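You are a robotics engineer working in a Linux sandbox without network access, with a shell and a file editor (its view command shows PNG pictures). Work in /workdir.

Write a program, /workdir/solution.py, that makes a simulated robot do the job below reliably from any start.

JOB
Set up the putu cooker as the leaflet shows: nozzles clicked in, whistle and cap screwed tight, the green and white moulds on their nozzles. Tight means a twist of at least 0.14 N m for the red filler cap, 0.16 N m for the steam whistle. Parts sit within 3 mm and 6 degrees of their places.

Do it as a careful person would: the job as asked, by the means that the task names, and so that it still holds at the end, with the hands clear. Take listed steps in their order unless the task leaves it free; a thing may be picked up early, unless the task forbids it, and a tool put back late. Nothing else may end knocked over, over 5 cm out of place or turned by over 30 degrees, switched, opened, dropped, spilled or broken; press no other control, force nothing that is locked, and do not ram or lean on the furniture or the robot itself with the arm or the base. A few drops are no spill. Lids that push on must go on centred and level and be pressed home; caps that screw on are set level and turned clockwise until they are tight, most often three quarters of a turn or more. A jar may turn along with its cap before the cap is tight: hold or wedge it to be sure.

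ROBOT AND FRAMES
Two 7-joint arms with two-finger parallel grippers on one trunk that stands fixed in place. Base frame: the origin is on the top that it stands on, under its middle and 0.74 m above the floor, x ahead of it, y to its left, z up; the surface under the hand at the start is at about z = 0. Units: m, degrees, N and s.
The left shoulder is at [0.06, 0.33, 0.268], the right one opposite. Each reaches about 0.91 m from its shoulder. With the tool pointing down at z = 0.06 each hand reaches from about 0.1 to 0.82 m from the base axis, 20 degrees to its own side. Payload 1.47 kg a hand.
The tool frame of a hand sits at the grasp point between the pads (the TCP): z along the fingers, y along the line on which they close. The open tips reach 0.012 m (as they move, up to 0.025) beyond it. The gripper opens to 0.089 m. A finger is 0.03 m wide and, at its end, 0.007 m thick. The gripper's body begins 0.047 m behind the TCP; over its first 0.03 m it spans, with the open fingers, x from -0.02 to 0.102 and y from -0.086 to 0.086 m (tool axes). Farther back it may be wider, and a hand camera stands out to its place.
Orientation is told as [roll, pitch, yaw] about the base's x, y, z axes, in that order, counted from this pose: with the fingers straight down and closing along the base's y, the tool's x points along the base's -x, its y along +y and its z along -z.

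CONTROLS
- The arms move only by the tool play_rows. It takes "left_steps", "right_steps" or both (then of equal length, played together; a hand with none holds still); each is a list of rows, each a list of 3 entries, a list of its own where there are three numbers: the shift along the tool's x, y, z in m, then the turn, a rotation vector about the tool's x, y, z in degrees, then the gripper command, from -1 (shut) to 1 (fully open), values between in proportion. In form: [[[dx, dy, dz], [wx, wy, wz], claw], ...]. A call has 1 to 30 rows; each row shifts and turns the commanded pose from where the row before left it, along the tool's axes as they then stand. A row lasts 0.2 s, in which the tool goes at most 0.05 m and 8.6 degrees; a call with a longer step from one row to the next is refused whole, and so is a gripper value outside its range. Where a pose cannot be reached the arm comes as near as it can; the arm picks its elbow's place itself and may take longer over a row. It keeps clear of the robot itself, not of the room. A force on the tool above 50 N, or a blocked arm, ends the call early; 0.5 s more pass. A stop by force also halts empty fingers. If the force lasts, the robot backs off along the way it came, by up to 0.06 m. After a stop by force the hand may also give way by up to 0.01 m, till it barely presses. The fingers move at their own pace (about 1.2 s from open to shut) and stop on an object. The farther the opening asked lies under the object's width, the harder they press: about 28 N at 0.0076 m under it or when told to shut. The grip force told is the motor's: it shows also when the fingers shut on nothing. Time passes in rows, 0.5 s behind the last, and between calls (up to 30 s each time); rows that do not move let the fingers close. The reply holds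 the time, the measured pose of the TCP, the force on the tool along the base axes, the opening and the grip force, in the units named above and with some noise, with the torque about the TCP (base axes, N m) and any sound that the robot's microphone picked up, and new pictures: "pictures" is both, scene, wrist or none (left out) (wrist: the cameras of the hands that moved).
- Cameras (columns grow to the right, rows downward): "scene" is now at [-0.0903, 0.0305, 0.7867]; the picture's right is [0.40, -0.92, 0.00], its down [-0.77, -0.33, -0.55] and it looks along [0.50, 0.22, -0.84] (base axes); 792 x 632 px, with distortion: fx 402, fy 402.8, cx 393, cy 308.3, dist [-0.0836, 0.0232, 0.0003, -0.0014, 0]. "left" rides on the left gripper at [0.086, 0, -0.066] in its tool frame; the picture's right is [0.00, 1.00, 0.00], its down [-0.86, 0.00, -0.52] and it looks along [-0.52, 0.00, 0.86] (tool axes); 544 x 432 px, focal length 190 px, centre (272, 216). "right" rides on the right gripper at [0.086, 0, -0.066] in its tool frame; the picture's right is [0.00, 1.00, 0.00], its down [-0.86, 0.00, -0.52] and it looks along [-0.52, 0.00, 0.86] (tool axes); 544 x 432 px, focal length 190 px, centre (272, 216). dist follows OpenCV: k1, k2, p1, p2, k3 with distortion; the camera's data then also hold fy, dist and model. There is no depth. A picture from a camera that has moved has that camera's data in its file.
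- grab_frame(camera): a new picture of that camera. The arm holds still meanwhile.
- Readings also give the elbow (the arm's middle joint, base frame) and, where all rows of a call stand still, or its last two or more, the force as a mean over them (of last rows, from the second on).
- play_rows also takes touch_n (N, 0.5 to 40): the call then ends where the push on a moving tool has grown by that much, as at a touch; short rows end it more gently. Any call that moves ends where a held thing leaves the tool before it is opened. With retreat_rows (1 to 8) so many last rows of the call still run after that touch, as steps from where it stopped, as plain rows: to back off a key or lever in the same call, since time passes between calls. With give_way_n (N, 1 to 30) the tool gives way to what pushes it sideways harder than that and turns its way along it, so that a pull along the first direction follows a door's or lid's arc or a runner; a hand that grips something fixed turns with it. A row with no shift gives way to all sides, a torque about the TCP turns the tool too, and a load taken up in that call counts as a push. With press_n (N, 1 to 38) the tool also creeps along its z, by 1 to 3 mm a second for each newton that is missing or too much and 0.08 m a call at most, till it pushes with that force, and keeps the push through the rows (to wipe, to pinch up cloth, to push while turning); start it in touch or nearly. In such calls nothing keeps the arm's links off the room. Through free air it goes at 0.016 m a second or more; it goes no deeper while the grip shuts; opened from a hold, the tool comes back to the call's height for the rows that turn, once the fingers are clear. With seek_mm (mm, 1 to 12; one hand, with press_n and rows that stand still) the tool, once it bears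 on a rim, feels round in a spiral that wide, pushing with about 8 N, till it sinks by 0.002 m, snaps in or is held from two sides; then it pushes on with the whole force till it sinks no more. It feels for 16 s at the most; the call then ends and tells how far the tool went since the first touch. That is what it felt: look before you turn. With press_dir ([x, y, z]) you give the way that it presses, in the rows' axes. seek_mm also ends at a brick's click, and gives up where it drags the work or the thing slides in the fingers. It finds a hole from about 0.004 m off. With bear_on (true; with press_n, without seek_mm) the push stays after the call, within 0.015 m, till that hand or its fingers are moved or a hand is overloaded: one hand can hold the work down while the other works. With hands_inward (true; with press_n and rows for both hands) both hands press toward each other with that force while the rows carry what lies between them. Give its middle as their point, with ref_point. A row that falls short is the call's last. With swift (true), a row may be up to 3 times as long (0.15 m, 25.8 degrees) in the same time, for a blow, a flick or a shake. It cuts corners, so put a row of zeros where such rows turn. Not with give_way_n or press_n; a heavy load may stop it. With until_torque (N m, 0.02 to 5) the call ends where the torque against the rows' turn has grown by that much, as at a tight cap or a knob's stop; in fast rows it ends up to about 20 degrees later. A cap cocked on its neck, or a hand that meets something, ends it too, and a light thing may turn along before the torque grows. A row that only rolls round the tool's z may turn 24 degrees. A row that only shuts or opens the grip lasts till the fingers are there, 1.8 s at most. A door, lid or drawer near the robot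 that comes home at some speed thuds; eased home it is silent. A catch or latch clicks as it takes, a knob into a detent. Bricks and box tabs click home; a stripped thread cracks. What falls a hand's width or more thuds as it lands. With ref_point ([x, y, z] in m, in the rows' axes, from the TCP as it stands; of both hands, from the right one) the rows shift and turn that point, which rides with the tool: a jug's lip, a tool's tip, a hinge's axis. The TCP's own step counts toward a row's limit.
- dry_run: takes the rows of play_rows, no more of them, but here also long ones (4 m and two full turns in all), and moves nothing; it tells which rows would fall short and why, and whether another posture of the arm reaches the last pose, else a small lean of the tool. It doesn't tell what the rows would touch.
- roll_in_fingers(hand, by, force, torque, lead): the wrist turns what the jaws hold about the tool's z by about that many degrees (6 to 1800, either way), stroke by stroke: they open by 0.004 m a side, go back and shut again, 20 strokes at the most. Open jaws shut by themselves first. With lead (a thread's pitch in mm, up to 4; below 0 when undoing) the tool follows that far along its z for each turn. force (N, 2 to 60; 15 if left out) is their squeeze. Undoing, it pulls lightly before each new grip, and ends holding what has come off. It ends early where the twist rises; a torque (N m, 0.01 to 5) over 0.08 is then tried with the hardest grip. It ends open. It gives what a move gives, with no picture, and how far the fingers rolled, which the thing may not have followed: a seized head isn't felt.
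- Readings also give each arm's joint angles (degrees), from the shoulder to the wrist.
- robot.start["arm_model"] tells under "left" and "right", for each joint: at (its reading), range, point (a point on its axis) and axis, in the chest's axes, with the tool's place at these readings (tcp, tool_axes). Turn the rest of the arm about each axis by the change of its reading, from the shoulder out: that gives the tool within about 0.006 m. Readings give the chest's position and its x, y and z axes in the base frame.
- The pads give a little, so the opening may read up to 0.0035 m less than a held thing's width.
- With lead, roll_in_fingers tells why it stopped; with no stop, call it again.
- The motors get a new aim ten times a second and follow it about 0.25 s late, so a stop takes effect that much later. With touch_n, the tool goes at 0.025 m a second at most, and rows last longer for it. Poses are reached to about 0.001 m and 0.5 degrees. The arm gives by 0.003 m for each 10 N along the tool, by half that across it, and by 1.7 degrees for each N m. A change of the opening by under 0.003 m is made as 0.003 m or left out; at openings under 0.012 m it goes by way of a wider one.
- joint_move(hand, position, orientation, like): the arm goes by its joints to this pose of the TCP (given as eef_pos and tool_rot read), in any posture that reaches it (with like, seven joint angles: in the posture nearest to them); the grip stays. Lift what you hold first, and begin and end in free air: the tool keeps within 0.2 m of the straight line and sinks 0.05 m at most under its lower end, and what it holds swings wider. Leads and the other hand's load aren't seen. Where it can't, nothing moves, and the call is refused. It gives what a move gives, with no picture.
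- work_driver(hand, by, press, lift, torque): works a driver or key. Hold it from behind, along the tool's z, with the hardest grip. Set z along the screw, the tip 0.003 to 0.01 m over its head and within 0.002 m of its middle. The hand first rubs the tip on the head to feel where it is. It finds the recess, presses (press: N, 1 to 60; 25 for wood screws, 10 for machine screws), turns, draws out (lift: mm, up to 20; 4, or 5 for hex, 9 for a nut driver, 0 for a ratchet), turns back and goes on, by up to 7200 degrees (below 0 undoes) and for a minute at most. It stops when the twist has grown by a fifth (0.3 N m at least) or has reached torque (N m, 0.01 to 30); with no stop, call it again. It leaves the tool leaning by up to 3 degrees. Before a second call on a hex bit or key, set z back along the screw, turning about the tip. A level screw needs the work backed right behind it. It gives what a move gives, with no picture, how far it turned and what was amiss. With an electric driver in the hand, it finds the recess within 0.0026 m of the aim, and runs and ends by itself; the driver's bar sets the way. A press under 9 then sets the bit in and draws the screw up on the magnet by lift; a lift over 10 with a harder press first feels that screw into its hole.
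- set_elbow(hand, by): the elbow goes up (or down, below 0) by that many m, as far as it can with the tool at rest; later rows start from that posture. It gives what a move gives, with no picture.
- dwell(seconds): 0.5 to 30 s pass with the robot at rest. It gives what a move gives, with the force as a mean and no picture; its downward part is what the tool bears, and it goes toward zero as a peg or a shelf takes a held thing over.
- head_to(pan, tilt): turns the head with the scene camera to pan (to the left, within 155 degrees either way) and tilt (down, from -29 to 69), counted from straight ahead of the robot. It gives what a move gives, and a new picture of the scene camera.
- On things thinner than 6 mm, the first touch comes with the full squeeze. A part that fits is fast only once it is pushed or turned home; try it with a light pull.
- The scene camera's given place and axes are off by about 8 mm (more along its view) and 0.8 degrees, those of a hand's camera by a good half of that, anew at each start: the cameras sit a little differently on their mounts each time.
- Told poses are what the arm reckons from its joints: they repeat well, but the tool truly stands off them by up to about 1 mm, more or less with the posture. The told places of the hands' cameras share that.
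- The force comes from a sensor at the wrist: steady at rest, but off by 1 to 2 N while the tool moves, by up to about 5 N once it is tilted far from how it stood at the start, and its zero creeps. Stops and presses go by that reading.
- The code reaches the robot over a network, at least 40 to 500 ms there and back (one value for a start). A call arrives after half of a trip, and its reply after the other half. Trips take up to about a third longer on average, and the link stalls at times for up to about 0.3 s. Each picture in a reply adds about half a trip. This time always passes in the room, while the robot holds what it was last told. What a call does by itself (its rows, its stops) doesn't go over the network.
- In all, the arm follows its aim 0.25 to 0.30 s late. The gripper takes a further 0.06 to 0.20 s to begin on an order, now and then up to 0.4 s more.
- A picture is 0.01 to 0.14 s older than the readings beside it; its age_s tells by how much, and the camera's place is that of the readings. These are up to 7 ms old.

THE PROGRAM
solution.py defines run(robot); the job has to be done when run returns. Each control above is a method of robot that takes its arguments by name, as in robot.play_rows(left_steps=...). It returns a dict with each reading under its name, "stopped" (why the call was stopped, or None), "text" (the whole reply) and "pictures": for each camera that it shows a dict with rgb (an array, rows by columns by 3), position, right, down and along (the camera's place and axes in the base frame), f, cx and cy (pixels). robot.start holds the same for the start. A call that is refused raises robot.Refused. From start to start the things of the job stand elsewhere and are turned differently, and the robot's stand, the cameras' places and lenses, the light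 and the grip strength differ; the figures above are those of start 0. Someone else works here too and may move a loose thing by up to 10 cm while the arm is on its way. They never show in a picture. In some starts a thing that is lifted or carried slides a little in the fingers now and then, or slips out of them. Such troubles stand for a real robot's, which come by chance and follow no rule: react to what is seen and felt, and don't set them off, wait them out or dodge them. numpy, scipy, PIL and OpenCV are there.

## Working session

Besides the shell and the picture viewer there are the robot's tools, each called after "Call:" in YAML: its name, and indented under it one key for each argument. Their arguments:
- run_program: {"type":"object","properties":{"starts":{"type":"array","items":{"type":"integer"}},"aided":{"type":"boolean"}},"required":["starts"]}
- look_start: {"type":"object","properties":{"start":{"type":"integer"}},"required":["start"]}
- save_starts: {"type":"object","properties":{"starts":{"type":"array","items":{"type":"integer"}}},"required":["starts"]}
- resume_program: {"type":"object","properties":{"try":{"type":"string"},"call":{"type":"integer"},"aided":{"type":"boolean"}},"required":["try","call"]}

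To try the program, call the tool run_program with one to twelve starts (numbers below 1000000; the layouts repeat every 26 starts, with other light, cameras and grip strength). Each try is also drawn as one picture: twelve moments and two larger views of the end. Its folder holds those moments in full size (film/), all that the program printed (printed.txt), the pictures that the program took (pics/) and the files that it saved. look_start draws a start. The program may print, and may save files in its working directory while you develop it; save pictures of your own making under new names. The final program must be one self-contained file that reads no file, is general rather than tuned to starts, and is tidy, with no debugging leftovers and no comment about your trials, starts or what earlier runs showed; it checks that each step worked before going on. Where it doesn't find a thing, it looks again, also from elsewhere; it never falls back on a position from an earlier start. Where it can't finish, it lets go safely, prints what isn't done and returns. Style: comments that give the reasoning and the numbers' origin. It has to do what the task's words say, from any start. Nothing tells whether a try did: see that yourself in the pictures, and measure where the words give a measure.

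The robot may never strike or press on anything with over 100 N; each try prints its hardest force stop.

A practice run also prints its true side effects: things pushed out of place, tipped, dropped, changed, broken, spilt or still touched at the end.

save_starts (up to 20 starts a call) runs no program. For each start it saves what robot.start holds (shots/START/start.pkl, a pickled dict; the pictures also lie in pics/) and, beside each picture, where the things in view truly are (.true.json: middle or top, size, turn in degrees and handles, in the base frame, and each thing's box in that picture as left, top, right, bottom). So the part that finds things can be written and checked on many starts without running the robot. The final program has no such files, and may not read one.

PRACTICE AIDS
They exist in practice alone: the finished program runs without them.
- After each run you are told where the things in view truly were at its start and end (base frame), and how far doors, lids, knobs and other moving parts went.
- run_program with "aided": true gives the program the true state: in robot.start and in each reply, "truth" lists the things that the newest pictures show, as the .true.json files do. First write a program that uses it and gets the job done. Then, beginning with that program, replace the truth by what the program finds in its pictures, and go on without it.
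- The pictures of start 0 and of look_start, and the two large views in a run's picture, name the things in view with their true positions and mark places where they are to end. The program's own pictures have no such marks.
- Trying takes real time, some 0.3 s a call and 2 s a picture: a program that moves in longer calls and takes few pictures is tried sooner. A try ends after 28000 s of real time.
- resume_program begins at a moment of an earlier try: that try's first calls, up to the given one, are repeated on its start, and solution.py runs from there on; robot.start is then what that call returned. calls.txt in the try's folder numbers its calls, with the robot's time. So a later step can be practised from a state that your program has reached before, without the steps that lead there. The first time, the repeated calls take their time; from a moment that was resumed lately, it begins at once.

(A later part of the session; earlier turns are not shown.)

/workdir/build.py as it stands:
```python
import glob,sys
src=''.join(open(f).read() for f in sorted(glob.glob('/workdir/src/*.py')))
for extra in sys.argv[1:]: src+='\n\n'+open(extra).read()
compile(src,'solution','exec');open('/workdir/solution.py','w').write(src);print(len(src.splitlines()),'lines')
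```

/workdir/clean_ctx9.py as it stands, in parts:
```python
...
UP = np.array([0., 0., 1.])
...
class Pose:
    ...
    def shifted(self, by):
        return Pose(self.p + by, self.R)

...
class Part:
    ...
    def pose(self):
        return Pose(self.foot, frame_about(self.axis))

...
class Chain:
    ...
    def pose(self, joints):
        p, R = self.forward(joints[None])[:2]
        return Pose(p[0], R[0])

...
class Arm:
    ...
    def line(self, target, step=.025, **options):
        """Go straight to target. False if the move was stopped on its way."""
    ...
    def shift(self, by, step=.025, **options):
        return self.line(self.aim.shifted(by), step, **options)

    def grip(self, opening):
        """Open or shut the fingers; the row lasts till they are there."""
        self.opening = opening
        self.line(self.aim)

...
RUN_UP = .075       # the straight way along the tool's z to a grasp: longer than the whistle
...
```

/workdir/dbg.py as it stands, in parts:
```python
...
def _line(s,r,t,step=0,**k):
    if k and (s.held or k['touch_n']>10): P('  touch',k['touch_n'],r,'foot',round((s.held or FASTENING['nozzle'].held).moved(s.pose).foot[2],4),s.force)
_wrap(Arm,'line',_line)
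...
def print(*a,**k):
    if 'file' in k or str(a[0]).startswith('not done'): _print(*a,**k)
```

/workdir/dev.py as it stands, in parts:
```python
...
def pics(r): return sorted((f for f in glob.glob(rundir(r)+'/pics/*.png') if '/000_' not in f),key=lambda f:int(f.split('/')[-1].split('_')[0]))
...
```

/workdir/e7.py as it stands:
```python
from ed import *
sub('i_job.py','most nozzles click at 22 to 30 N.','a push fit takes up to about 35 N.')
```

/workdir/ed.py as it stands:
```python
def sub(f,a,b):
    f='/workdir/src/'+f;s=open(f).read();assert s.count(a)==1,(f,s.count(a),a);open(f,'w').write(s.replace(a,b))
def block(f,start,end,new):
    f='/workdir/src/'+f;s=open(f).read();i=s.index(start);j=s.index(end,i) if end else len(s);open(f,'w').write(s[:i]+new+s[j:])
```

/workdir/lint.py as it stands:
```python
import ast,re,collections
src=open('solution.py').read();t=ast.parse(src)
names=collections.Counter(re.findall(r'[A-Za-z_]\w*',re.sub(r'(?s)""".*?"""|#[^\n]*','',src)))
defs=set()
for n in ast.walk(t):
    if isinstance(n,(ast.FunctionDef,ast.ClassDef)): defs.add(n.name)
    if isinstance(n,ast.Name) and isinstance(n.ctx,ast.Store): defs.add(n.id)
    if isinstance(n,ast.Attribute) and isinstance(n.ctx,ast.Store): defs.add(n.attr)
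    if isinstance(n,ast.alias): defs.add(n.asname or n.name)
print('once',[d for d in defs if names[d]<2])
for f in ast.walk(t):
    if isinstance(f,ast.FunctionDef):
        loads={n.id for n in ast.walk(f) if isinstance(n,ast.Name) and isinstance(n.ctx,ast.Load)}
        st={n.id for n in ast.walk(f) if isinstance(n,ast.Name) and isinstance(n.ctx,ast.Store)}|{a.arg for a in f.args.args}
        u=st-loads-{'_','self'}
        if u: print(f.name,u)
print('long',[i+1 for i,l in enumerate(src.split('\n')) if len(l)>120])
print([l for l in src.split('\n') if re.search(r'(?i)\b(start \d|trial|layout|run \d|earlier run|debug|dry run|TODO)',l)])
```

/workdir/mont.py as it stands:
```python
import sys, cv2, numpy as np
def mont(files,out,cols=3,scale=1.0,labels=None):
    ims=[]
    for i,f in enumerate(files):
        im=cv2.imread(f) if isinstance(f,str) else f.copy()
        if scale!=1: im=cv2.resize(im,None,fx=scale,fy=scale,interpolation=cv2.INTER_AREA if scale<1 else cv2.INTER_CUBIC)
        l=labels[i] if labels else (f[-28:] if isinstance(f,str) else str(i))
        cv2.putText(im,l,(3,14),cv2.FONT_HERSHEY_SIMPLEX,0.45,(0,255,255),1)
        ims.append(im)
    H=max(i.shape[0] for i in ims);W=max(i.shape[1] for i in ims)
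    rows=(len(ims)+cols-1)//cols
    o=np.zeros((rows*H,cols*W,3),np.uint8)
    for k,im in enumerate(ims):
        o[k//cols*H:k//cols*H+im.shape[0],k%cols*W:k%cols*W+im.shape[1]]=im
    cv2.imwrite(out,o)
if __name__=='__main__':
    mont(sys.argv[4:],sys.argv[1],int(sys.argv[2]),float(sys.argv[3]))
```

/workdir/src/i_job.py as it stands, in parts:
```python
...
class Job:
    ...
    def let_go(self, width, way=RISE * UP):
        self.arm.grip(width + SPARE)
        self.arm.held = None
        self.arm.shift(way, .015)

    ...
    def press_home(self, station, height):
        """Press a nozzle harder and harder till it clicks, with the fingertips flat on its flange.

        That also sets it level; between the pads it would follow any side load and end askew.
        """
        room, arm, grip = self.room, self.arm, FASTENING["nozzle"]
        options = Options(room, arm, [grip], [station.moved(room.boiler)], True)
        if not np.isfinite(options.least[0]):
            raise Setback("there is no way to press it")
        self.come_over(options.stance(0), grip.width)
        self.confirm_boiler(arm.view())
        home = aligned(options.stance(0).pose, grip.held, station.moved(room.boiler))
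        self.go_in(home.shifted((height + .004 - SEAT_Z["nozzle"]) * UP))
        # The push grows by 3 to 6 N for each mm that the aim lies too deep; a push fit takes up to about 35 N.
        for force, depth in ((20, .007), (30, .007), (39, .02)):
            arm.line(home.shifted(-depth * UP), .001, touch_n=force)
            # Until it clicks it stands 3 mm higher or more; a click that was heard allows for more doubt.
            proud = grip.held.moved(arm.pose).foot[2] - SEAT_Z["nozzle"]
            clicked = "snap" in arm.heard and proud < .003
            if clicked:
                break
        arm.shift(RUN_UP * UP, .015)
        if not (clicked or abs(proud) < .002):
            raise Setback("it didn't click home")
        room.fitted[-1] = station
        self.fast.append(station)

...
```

View /workdir/runs/041_start86/film.png

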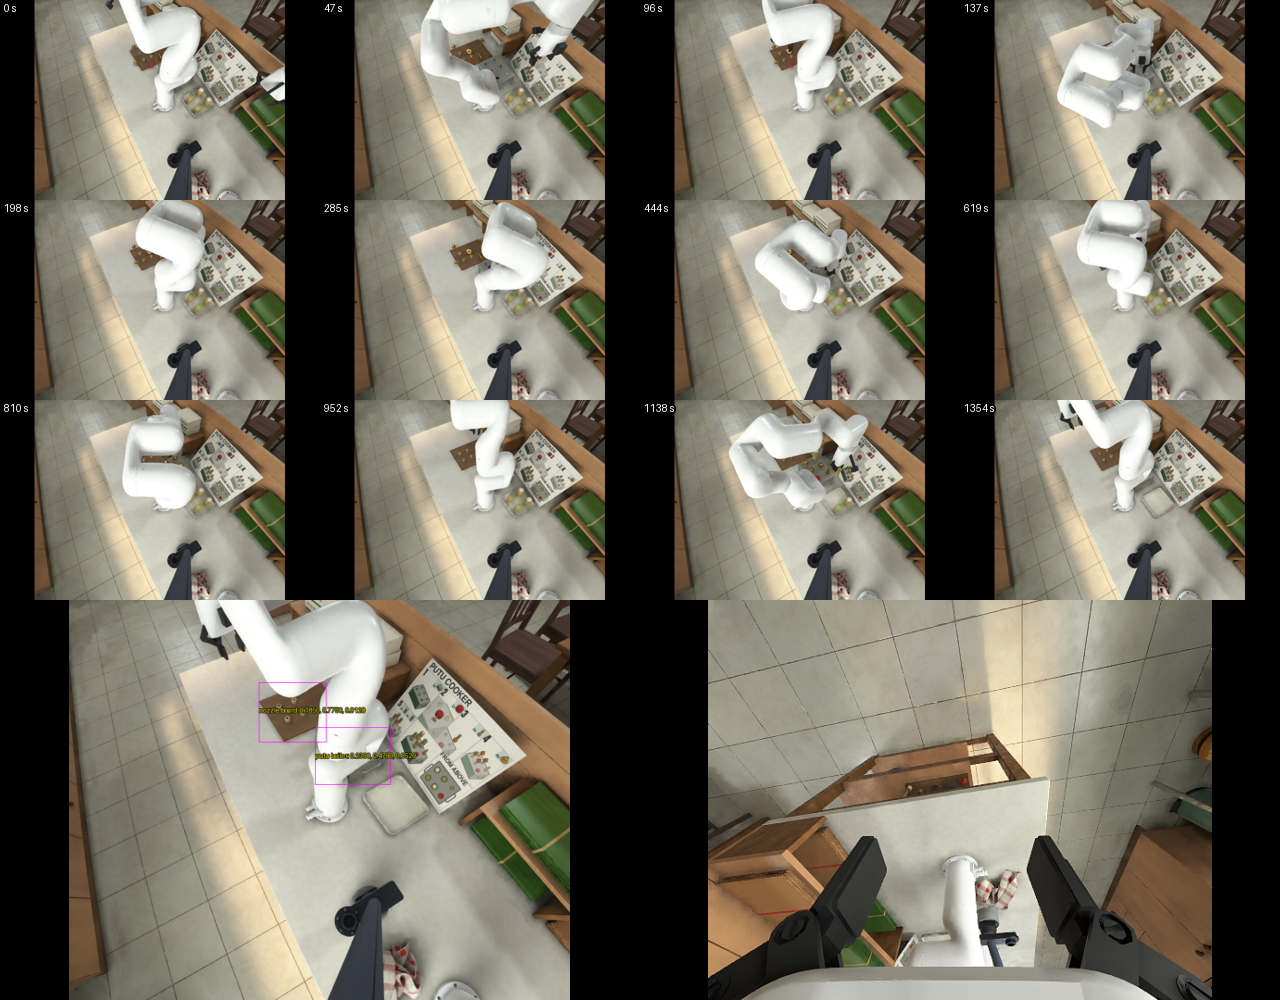

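```bash
cd /workdir && cat > t54.py <<'EOF'
from dev import *
r=sys.argv[1];P=pics(r);sel=eval(sys.argv[2]);cols=int(sys.argv[3]);sc=float(sys.argv[4]);ims=[]
for k in sel:
    im=cv2.imread(P[k])[20:300,100:444];im=cv2.resize(im,None,fx=sc,fy=sc,interpolation=cv2.INTER_CUBIC)
    cv2.putText(im,f"{k} {P[k].split('/')[-1]}",(5,15),0,.45,(0,0,255),1);ims.append(im)
while len(ims)%cols: ims.append(0*ims[0])
cv2.imwrite(sys.argv[5],np.vstack([np.hstack(ims[i:i+cols]) for i in range(0,len(ims),cols)]));print(len(P))
EOF
python3 t54.py 041_start86 "range(-8,0)" 4 1 m1.png; python3 t54.py 041_start84 "range(33,87)" 9 .5 m2.png
```

```text
136
138
```

View /workdir/m1.png

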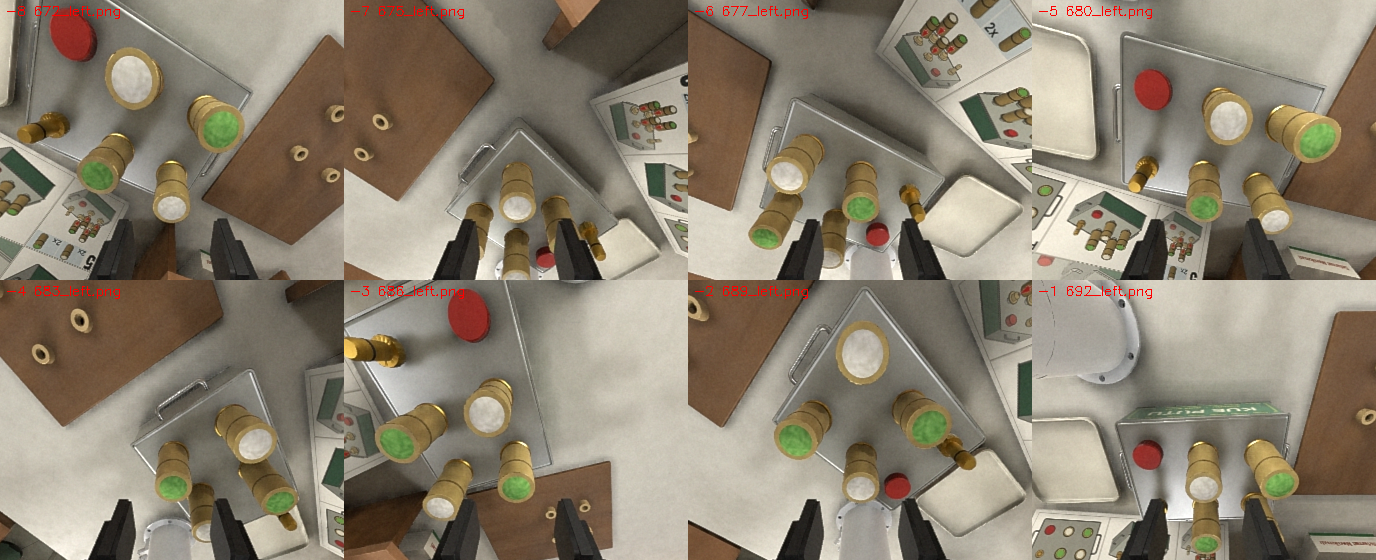

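View /workdir/m2.png

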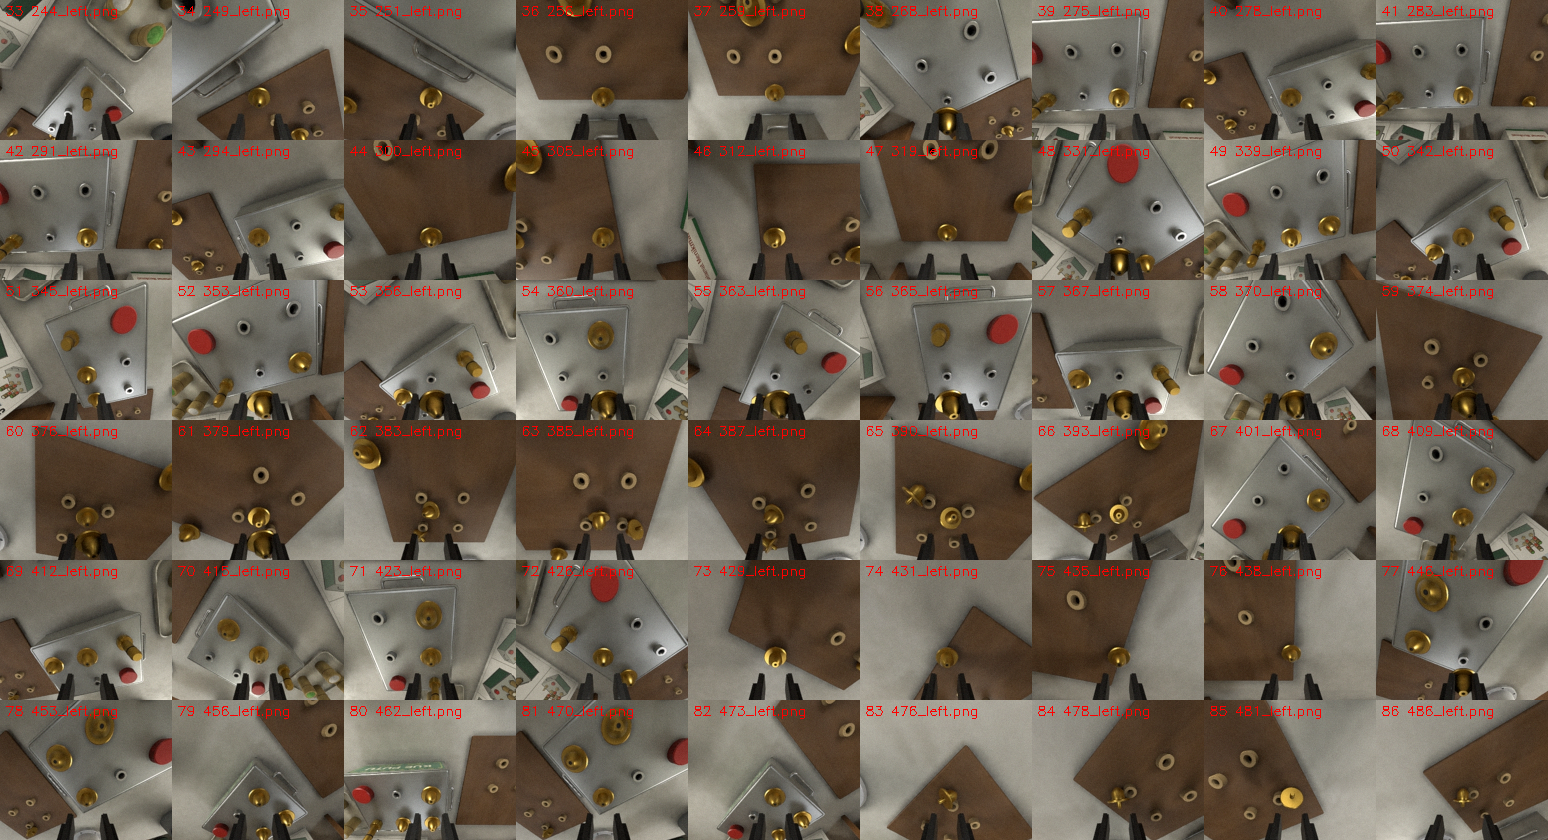

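```bash
cd /workdir && cat > t55.py <<'EOF'
from dev import *
r=sys.argv[1];P=pics(r);sel=eval(sys.argv[2]);ims=[]
for k in sel:
    im=cv2.imread(P[k])[150:370,172:372];im=cv2.resize(im,None,fx=2,fy=2,interpolation=cv2.INTER_CUBIC)
    cv2.putText(im,f"{k} {P[k].split('/')[-1]}",(5,15),0,.45,(0,0,255),1);ims.append(im)
cv2.imwrite('m.png',np.vstack([np.hstack(ims[i:i+4]) for i in range(0,len(ims),4)]))
EOF
python3 t55.py 041_start84 "[48,49,50,51,52,53,57,42]"; sed -n 296,330p runs/041_start84/calls.txt | tr '\n' ';'; cat runs/041_start84/pics/353_left.json | head -c 700
```

```text
296 714.7 s play_rows;297 717.0 s joint_move;298 717.2 s grab_frame;299 718.2 s play_rows;300 722.1 s play_rows;301 725.7 s play_rows;302 729.6 s play_rows;303 733.4 s play_rows;304 735.6 s play_rows;305 738.3 s joint_move;306 738.4 s grab_frame;307 741.0 s joint_move;308 743.4 s joint_move;309 743.5 s grab_frame;310 746.7 s joint_move;311 748.7 s joint_move;312 748.8 s grab_frame;313 751.2 s joint_move;314 753.5 s joint_move;315 753.6 s grab_frame;316 756.2 s joint_move;317 756.3 s grab_frame;318 759.0 s joint_move;319 759.1 s grab_frame;320 761.4 s joint_move;321 763.5 s joint_move;322 763.6 s grab_frame;323 765.7 s joint_move;324 767.1 s joint_move;325 768.5 s joint_move;326 768.6 s grab_frame;327 771.3 s joint_move;328 771.4 s grab_frame;329 774.0 s joint_move;330 776.5 s joint_move;{"position": [0.3025, 0.1536, 0.2531], "right": [0.2572, 0.9663, -0.0013], "down": [0.8277, -0.2196, 0.5163], "along": [0.4987, -0.1338, -0.8564], "f": 190.2, "cx": 272.0, "cy": 216.0, "age_s": 0.034}
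```

View /workdir/m.png

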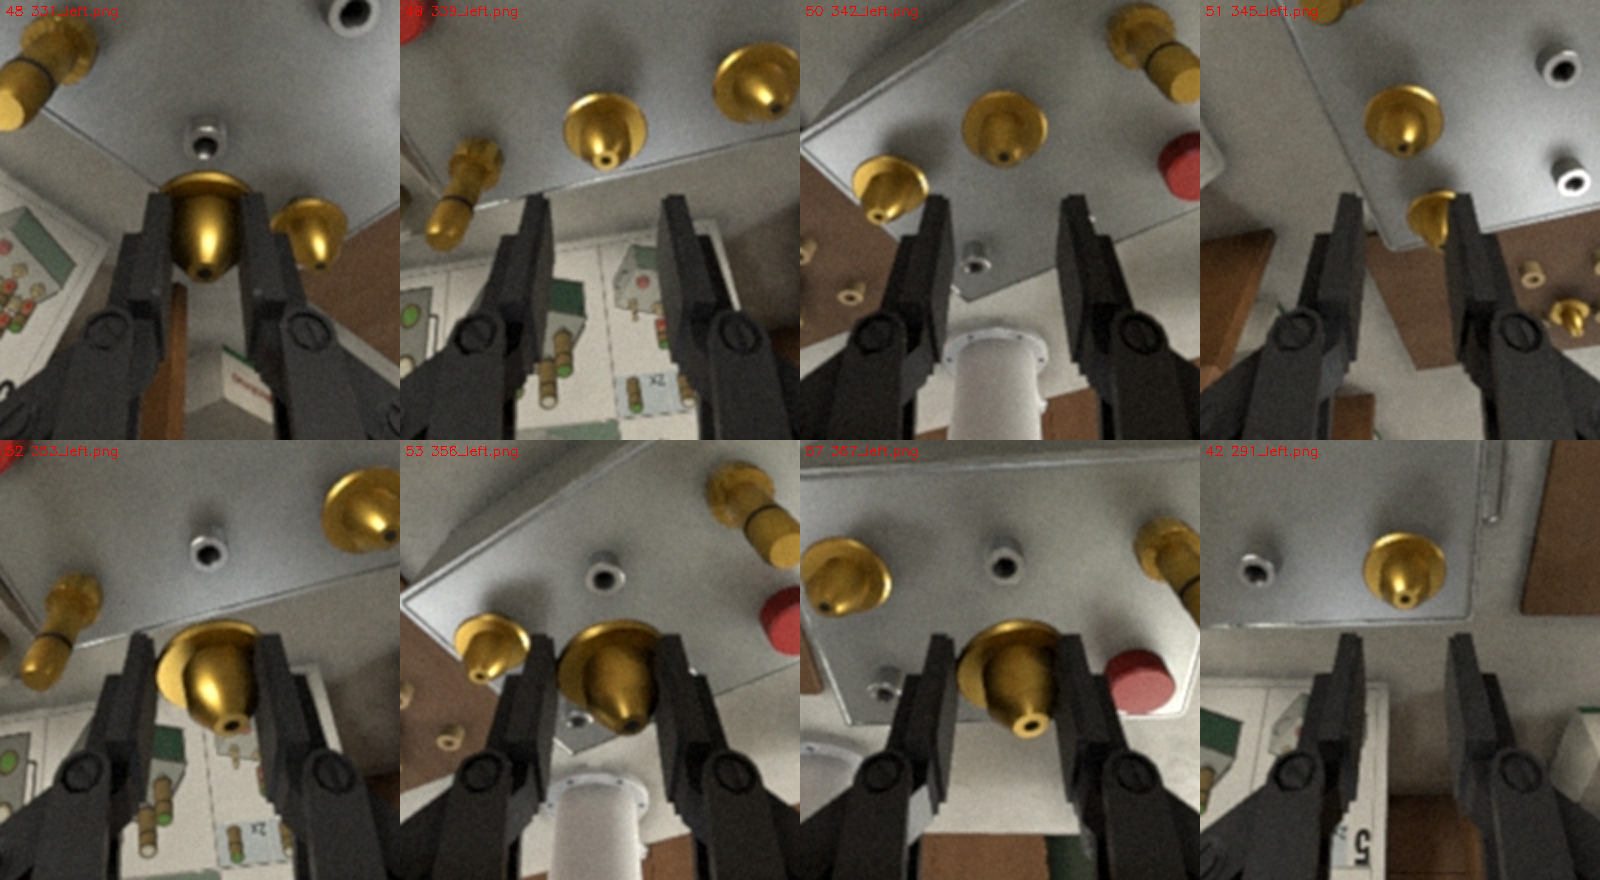

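```bash
cd /workdir && cat > e8.py <<'EOF'
from ed import *
sub('i_job.py','''                break
        arm.shift(RUN_UP * UP, .015)
        if not (clicked''','''                break
        # If a tip has slid off the flange, the nozzle is wedged between the fingers till they open.
        arm.line(arm.pose.shifted(.001 * UP))
        self.let_go(grip.width, RUN_UP * UP)
        if not (clicked''')
EOF
python3 e8.py && sed -i "s/foot\[2\],4),s.force)/foot[2],4),s.force,'w',s.width,'off',((s.pose.p-t.p)*1e3).round(1))/" dbg.py && python3 build.py dbg.py
```

```text
2348 lines
```

Call:
run_program:
  starts: [84,72]
  aided: true

```text
start 84: the program ran to its end; ended at 1247 s after 583 calls; force stops 1, the hardest at 50 N; side effects: none; picture: runs/042_start84/film.png
truly, at the start (base frame, m): putu boiler middle [0.345, 0.131, 0.052], turned -88.0 degrees; bamboo mould of green dough middle [0.381, -0.092, 0.042], turned -80.0 degrees; bamboo mould of white dough middle [0.459, -0.078, 0.042], turned -80.0 degrees; bamboo mould of white dough middle [0.474, -0.157, 0.042], turned -80.0 degrees; bamboo mould of green dough middle [0.395, -0.171, 0.042], turned -80.0 degrees; steam nozzle middle [0.389, 0.544, 0.029], turned -131.0 degrees; steam nozzle middle [0.32, 0.315, 0.029], turned 125.0 degrees; steam nozzle middle [0.288, 0.446, 0.029], turned 158.0 degrees; steam nozzle middle [0.45, 0.408, 0.029], turned 65.0 degrees; red filler cap middle [0.422, 0.338, 0.019], turned -111.0 degrees; steam whistle middle [0.464, 0.479, 0.021], turned 111.0 degrees; packed snack box middle [0.651, 0.4, 0.229], turned -90.0 degrees; packed snack box middle [0.661, 0.398, 0.174], turned -92.0 degrees; packed snack box middle [0.655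, 0.596, 0.174], turned -87.0 degrees; mould tray middle [0.427, -0.125, 0.007], turned -80.0 degrees; leaflet middle [0.65, -0.02, 0.133], turned -91.0 degrees
truly, at the end (base frame, m): putu boiler middle [0.345, 0.13, 0.052], turned -88.0 degrees; bamboo mould of green dough middle [0.387, 0.132, 0.14], turned -124.0 degrees; bamboo mould of white dough middle [0.383, 0.204, 0.14], turned 11.0 degrees; bamboo mould of white dough middle [0.306, 0.128, 0.14], turned 146.0 degrees; bamboo mould of green dough middle [0.303, 0.2, 0.14], turned 56.0 degrees; steam nozzle middle [0.306, 0.129, 0.106], turned 48.0 degrees; steam nozzle middle [0.382, 0.204, 0.106], turned -85.0 degrees; steam nozzle middle [0.302, 0.201, 0.106], turned -82.0 degrees; steam nozzle middle [0.385, 0.132, 0.106], turned 110.0 degrees; red filler cap middle [0.307, 0.057, 0.094], turned 26.0 degrees; steam whistle middle [0.393, 0.06, 0.121], turned -54.0 degrees; red checked towel middle [0.101, -0.532, 0.023], its own corners [[0.197, -0.478, 0.01], [0.129, -0.556, 0.001], [0.009, -0.62, 0.001], [0.134, -0.478, 0.02]], 20% lying open

start 72: the program ran to its end; ended at 1392 s after 632 calls; force stops 0; side effects: none; picture: runs/042_start72/film.png
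truly, at the start (base frame, m): putu boiler middle [0.343, 0.035, 0.052], turned -87.0 degrees; bamboo mould of green dough middle [0.393, -0.189, 0.042], turned -86.0 degrees; bamboo mould of white dough middle [0.472, -0.183, 0.042], turned -86.0 degrees; bamboo mould of white dough middle [0.479, -0.263, 0.042], turned -86.0 degrees; bamboo mould of green dough middle [0.399, -0.269, 0.042], turned -86.0 degrees; steam nozzle middle [0.348, 0.427, 0.029], turned 69.0 degrees; steam nozzle middle [0.219, 0.259, 0.027], turned -43.0 degrees; steam nozzle middle [0.195, 0.333, 0.029], turned -157.0 degrees; steam nozzle middle [0.266, 0.397, 0.027], turned -101.0 degrees; red filler cap middle [0.355, 0.223, 0.019], turned -108.0 degrees; steam whistle middle [0.43, 0.237, 0.021], turned -31.0 degrees; packed snack box middle [0.651, 0.3, 0.229], turned -90.0 degrees; packed snack box middle [0.661, 0.298, 0.174], turned -92.0 degrees; nozzle board middle [0.335, 0.325, 0.012], turned -90.0 degrees; leaflet middle [0.643, -0.093, 0.133], turned -91.0 degrees; mould tray middle [0.436, -0.226, 0.007], turned -86.0 degrees
truly, at the end (base frame, m): putu boiler middle [0.344, 0.035, 0.052], turned -87.0 degrees; bamboo mould of green dough middle [0.385, 0.036, 0.14], turned 150.0 degrees; bamboo mould of white dough middle [0.38, 0.109, 0.14], turned 34.0 degrees; bamboo mould of white dough middle [0.303, 0.032, 0.14], turned 140.0 degrees; bamboo mould of green dough middle [0.3, 0.104, 0.14], turned 53.0 degrees; steam nozzle middle [0.3, 0.104, 0.106], turned 113.0 degrees; steam nozzle middle [0.38, 0.109, 0.106], turned 26.0 degrees; steam nozzle middle [0.304, 0.033, 0.106], turned -165.0 degrees; steam nozzle middle [0.384, 0.037, 0.106], turned 57.0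 degrees; red filler cap middle [0.305, -0.039, 0.094], turned 49.0 degrees; steam whistle middle [0.392, -0.035, 0.121], turned -108.0 degrees; red checked towel middle [0.101, -0.632, 0.023], its own corners [[0.197, -0.578, 0.01], [0.129, -0.656, 0.001], [0.009, -0.72, 0.001], [0.134, -0.578, 0.02]], 20% lying open
```

```bash
cd /workdir && for s in 84 72; do echo == $s; grep -E "touch (15|20|30|39)|snap|inspect nozzle|SETBACK|STOPPED" runs/042_start$s/log.txt | cut -c1-150; done
```

```text
== 84
[216 p38 557s]   touch 15 False foot 0.0918 [-0.1  0.4  0.4] w 0.0231 off [0.6 0.1 5.8]
[223 p40 567s]  inspect nozzle 0.0924 score 0.69 err[ 0.6 -0.3  0.2] tilt 0.0/1 B[0.3456 0.1301] -87.65 err[ 0.6 -0.9]
[230 p41 583s]   touch 20 False foot 0.093 [-0.5  0.7  1.3] w 0.0231 off [-0.1 -0.  13. ]
[231 p41 587s]    heard snap play_rows
[231 p41 587s]   touch 30 True foot 0.0882 [-5.8  2.7 18.2] w 0.0252 off [ 0.9 -0.3  8.2]
[239 p43 597s]  inspect nozzle 0.0874 score 0.66 err[ 0.4 -0.4  0.2] tilt 0.0/0 B[0.3456 0.13  ] -87.55 err[ 0.6 -1. ]
[274 p48 667s]   touch 15 False foot 0.0924 [-0.7  0.   0.8] w 0.0231 off [ 0.6 -0.2  6.4]
[281 p50 677s]  inspect nozzle 0.0927 score 0.69 err[-0.4 -0.2  0.5] tilt 0.0/1 B[0.3457 0.1301] -87.60 err[ 0.7 -0.9]
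[287 p51 690s]   touch 20 False foot 0.0929 [0.2 0.  0.1] w 0.0327 off [ 1.4 -0.2 12.9]
[288 p51 693s]   touch 30 True foot 0.0922 [-6.6  5.9 26.4] w 0.024 off [ 0.9 -0.4 12.2]
[289 p51 694s]    heard snap play_rows
[289 p51 694s]    STOPPED play_rows stopped in row 4 (left hand): the force on the tool passed its limit at 50 N (the readings are from after the stop
[289 p51 694s]   touch 39 False foot 0.0883 [ 0.2 -0.2  0.4] w 0.0267 off [-0.  -0.4 21.3]
[297 p53 706s]  inspect nozzle 0.0872 score 0.7 err[ 0.4 -0.1 -0. ] tilt 0.0/0 B[0.3454 0.1302] -87.59 err[ 0.4 -0.8]
[322 p58 754s]   touch 15 True foot 0.0925 [-3.3  1.1 10.9] w 0.0228 off [ 0.7 -0.9  6.5]
[329 p60 764s]  inspect nozzle 0.0923 score 0.79 err[-0.5  0.6  0.1] tilt 0.0/3 B[0.3456 0.1304] -87.51 err[ 0.6 -0.6]
[337 p61 784s]   touch 20 False foot 0.0923 [ 0.  -0.6  0.4] w 0.0249 off [ 0.2  0.2 12.3]
[338 p61 788s]    heard snap play_rows
[338 p61 788s]   touch 30 True foot 0.0876 [-5.1  3.8 17.8] w 0.0303 off [ 0.7 -0.7  7.6]
[347 p63 802s]  inspect nozzle 0.0872 score 0.8 err[ 0.5 -0.6 -0. ] tilt 0.0/0 B[0.3456 0.1302] -87.50 err[ 0.6 -0.8]
[370 p68 850s]   touch 15 True foot 0.0924 [-4.1  2.2 12.2] w 0.0228 off [ 1.1 -0.1  6.4]
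[378 p70 862s]  inspect nozzle 0.0924 score 0.69 err[-0.4 -0.4  0.2] tilt 0.0/2 B[0.3455 0.1303] -87.49 err[ 0.5 -0.7]
[385 p71 878s]   touch 20 False foot 0.0924 [-0.4  0.1  1.1] w 0.0264 off [ 0.2 -0.4 12.4]
[386 p71 882s]    heard snap play_rows
[386 p71 882s]   touch 30 True foot 0.0881 [-7.5  5.3 20.7] w 0.024 off [ 1.  -0.8  8.1]
[387 p71 883s]    STOPPED play_rows stopped in row 1 (left hand): the held thing left the tool; the commanded pose is now the measured one
[396 p73 896s]  inspect nozzle 0.0873 score 0.83 err[-0.4 -0.4  0.1] tilt 0.0/0 B[0.3455 0.1303] -87.55 err[0.5 0.3]
== 72
[226 p42 604s]   touch 15 False foot 0.0942 [-0.2  0.   0.2] w 0.0232 off [0.3 0.2 8.1]
[233 p44 614s]  inspect nozzle 0.0929 score 0.81 err[-0.2 -1.   0.7] tilt 0.0/1 B[0.3432 0.0342] -87.37 err[ 0.2 -0.8]
[240 p45 628s]   touch 20 False foot 0.0937 [ 0.2 -0.4  0.9] w 0.0262 off [ 0.9 -0.3 13.7]
[241 p45 632s]    heard snap play_rows
[241 p45 632s]   touch 30 True foot 0.0886 [-2.8  2.3 16.8] w 0.0274 off [ 0.6 -0.6  8.6]
[249 p47 643s]  inspect nozzle 0.0875 score 0.83 err[-0.1 -1.2  0.3] tilt 0.0/0 B[0.3432 0.0341] -87.45 err[ 0.2 -0.9]
[267 p51 678s]    STOPPED joint_move stopped (left hand): the held thing left the tool; the commanded pose is now the measured one
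[267 p51 678s] SETBACK  w 0.0 nozzle the arm was stopped on its way: stopped (left hand): the held thing left the tool; the commanded pose is now the 
[299 p60 736s]   touch 15 True foot 0.0919 [-5.1  3.7 11.8] w 0.0228 off [0.4 0.5 5.9]
[306 p62 746s]  inspect nozzle 0.0925 score 0.79 err[-0.1 -0.8  0.3] tilt 0.0/1 B[0.344  0.0342] -87.19 err[-0.  -0.8]
[312 p63 760s]   touch 20 False foot 0.0933 [-0.1  0.   1. ] w 0.0262 off [ 0.3 -0.1 13.3]
[313 p63 764s]    heard snap play_rows
[313 p63 764s]   touch 30 True foot 0.0889 [-5.7  3.5 16.1] w 0.0277 off [ 0.4 -1.1  8.9]
[320 p65 773s]  inspect nozzle 0.0871 score 0.8 err[-0.2 -0.8 -0.1] tilt 0.0/0 B[0.3439 0.0343] -87.27 err[-0.1 -0.7]
[344 p70 822s]   touch 15 True foot 0.0916 [-5.2  2.4 12.4] w 0.0228 off [ 0.4 -1.1  5.6]
[351 p72 832s]  inspect nozzle 0.0913 score 0.83 err[ 0.1 -0.3  0.1] tilt 0.0/3 B[0.3433 0.0336] -87.40 err[-0.7 -1.4]
[359 p73 851s]    heard snap play_rows
[359 p73 851s]   touch 20 False foot 0.0891 [-1.2  4.9  4.9] w 0.0228 off [0.3 1.  9.1]
[368 p75 865s]  inspect nozzle 0.0871 score 0.87 err[ 0.3 -0.4 -0.1] tilt 0.0/0 B[0.3435 0.0335] -87.42 err[-0.5 -1.5]
[417 p84 974s]   touch 15 True foot 0.0925 [-2.4  4.5 12.6] w 0.0224 off [0.4 0.4 6.4]
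[424 p86 984s]  inspect nozzle 0.0925 score 0.86 err[ 0.1 -1.1  0.3] tilt 0.0/1 B[0.3441 0.0337] -87.33 err[ 0.1 -1.3]
[430 p87 997s]   touch 20 False foot 0.0937 [-0.8  3.8  3.5] w 0.0224 off [-0.   0.5 13.7]
[431 p87 1001s]    heard snap play_rows
[431 p87 1001s]   touch 30 True foot 0.0889 [-6.5  6.3 20.7] w 0.0251 off [ 0.5 -0.4  8.9]
[432 p87 1002s]    STOPPED play_rows stopped in row 1 (left hand): the held thing left the tool; the commanded pose is now the measured one
[440 p89 1013s]  inspect nozzle 0.0867 score 0.86 err[ 0.1 -1.2 -0.5] tilt 0.0/0 B[0.3441 0.0337] -87.32 err[ 0.1 -1.3]
```

```bash
cd /workdir && cat > e9.py <<'EOF'
from ed import *
sub('i_job.py','# If a tip has slid off the flange, the nozzle is wedged between the fingers till they open.','# The push can spread the fingers and wedge the flange between them, so they open before they rise.')
EOF
python3 e9.py && python3 build.py && python3 lint.py && cp solution.py clean_ctx9b.py
```

```text
2237 lines
once ['__matmul__', 'run']
fitting_options {'cost'}
long []
[]
```

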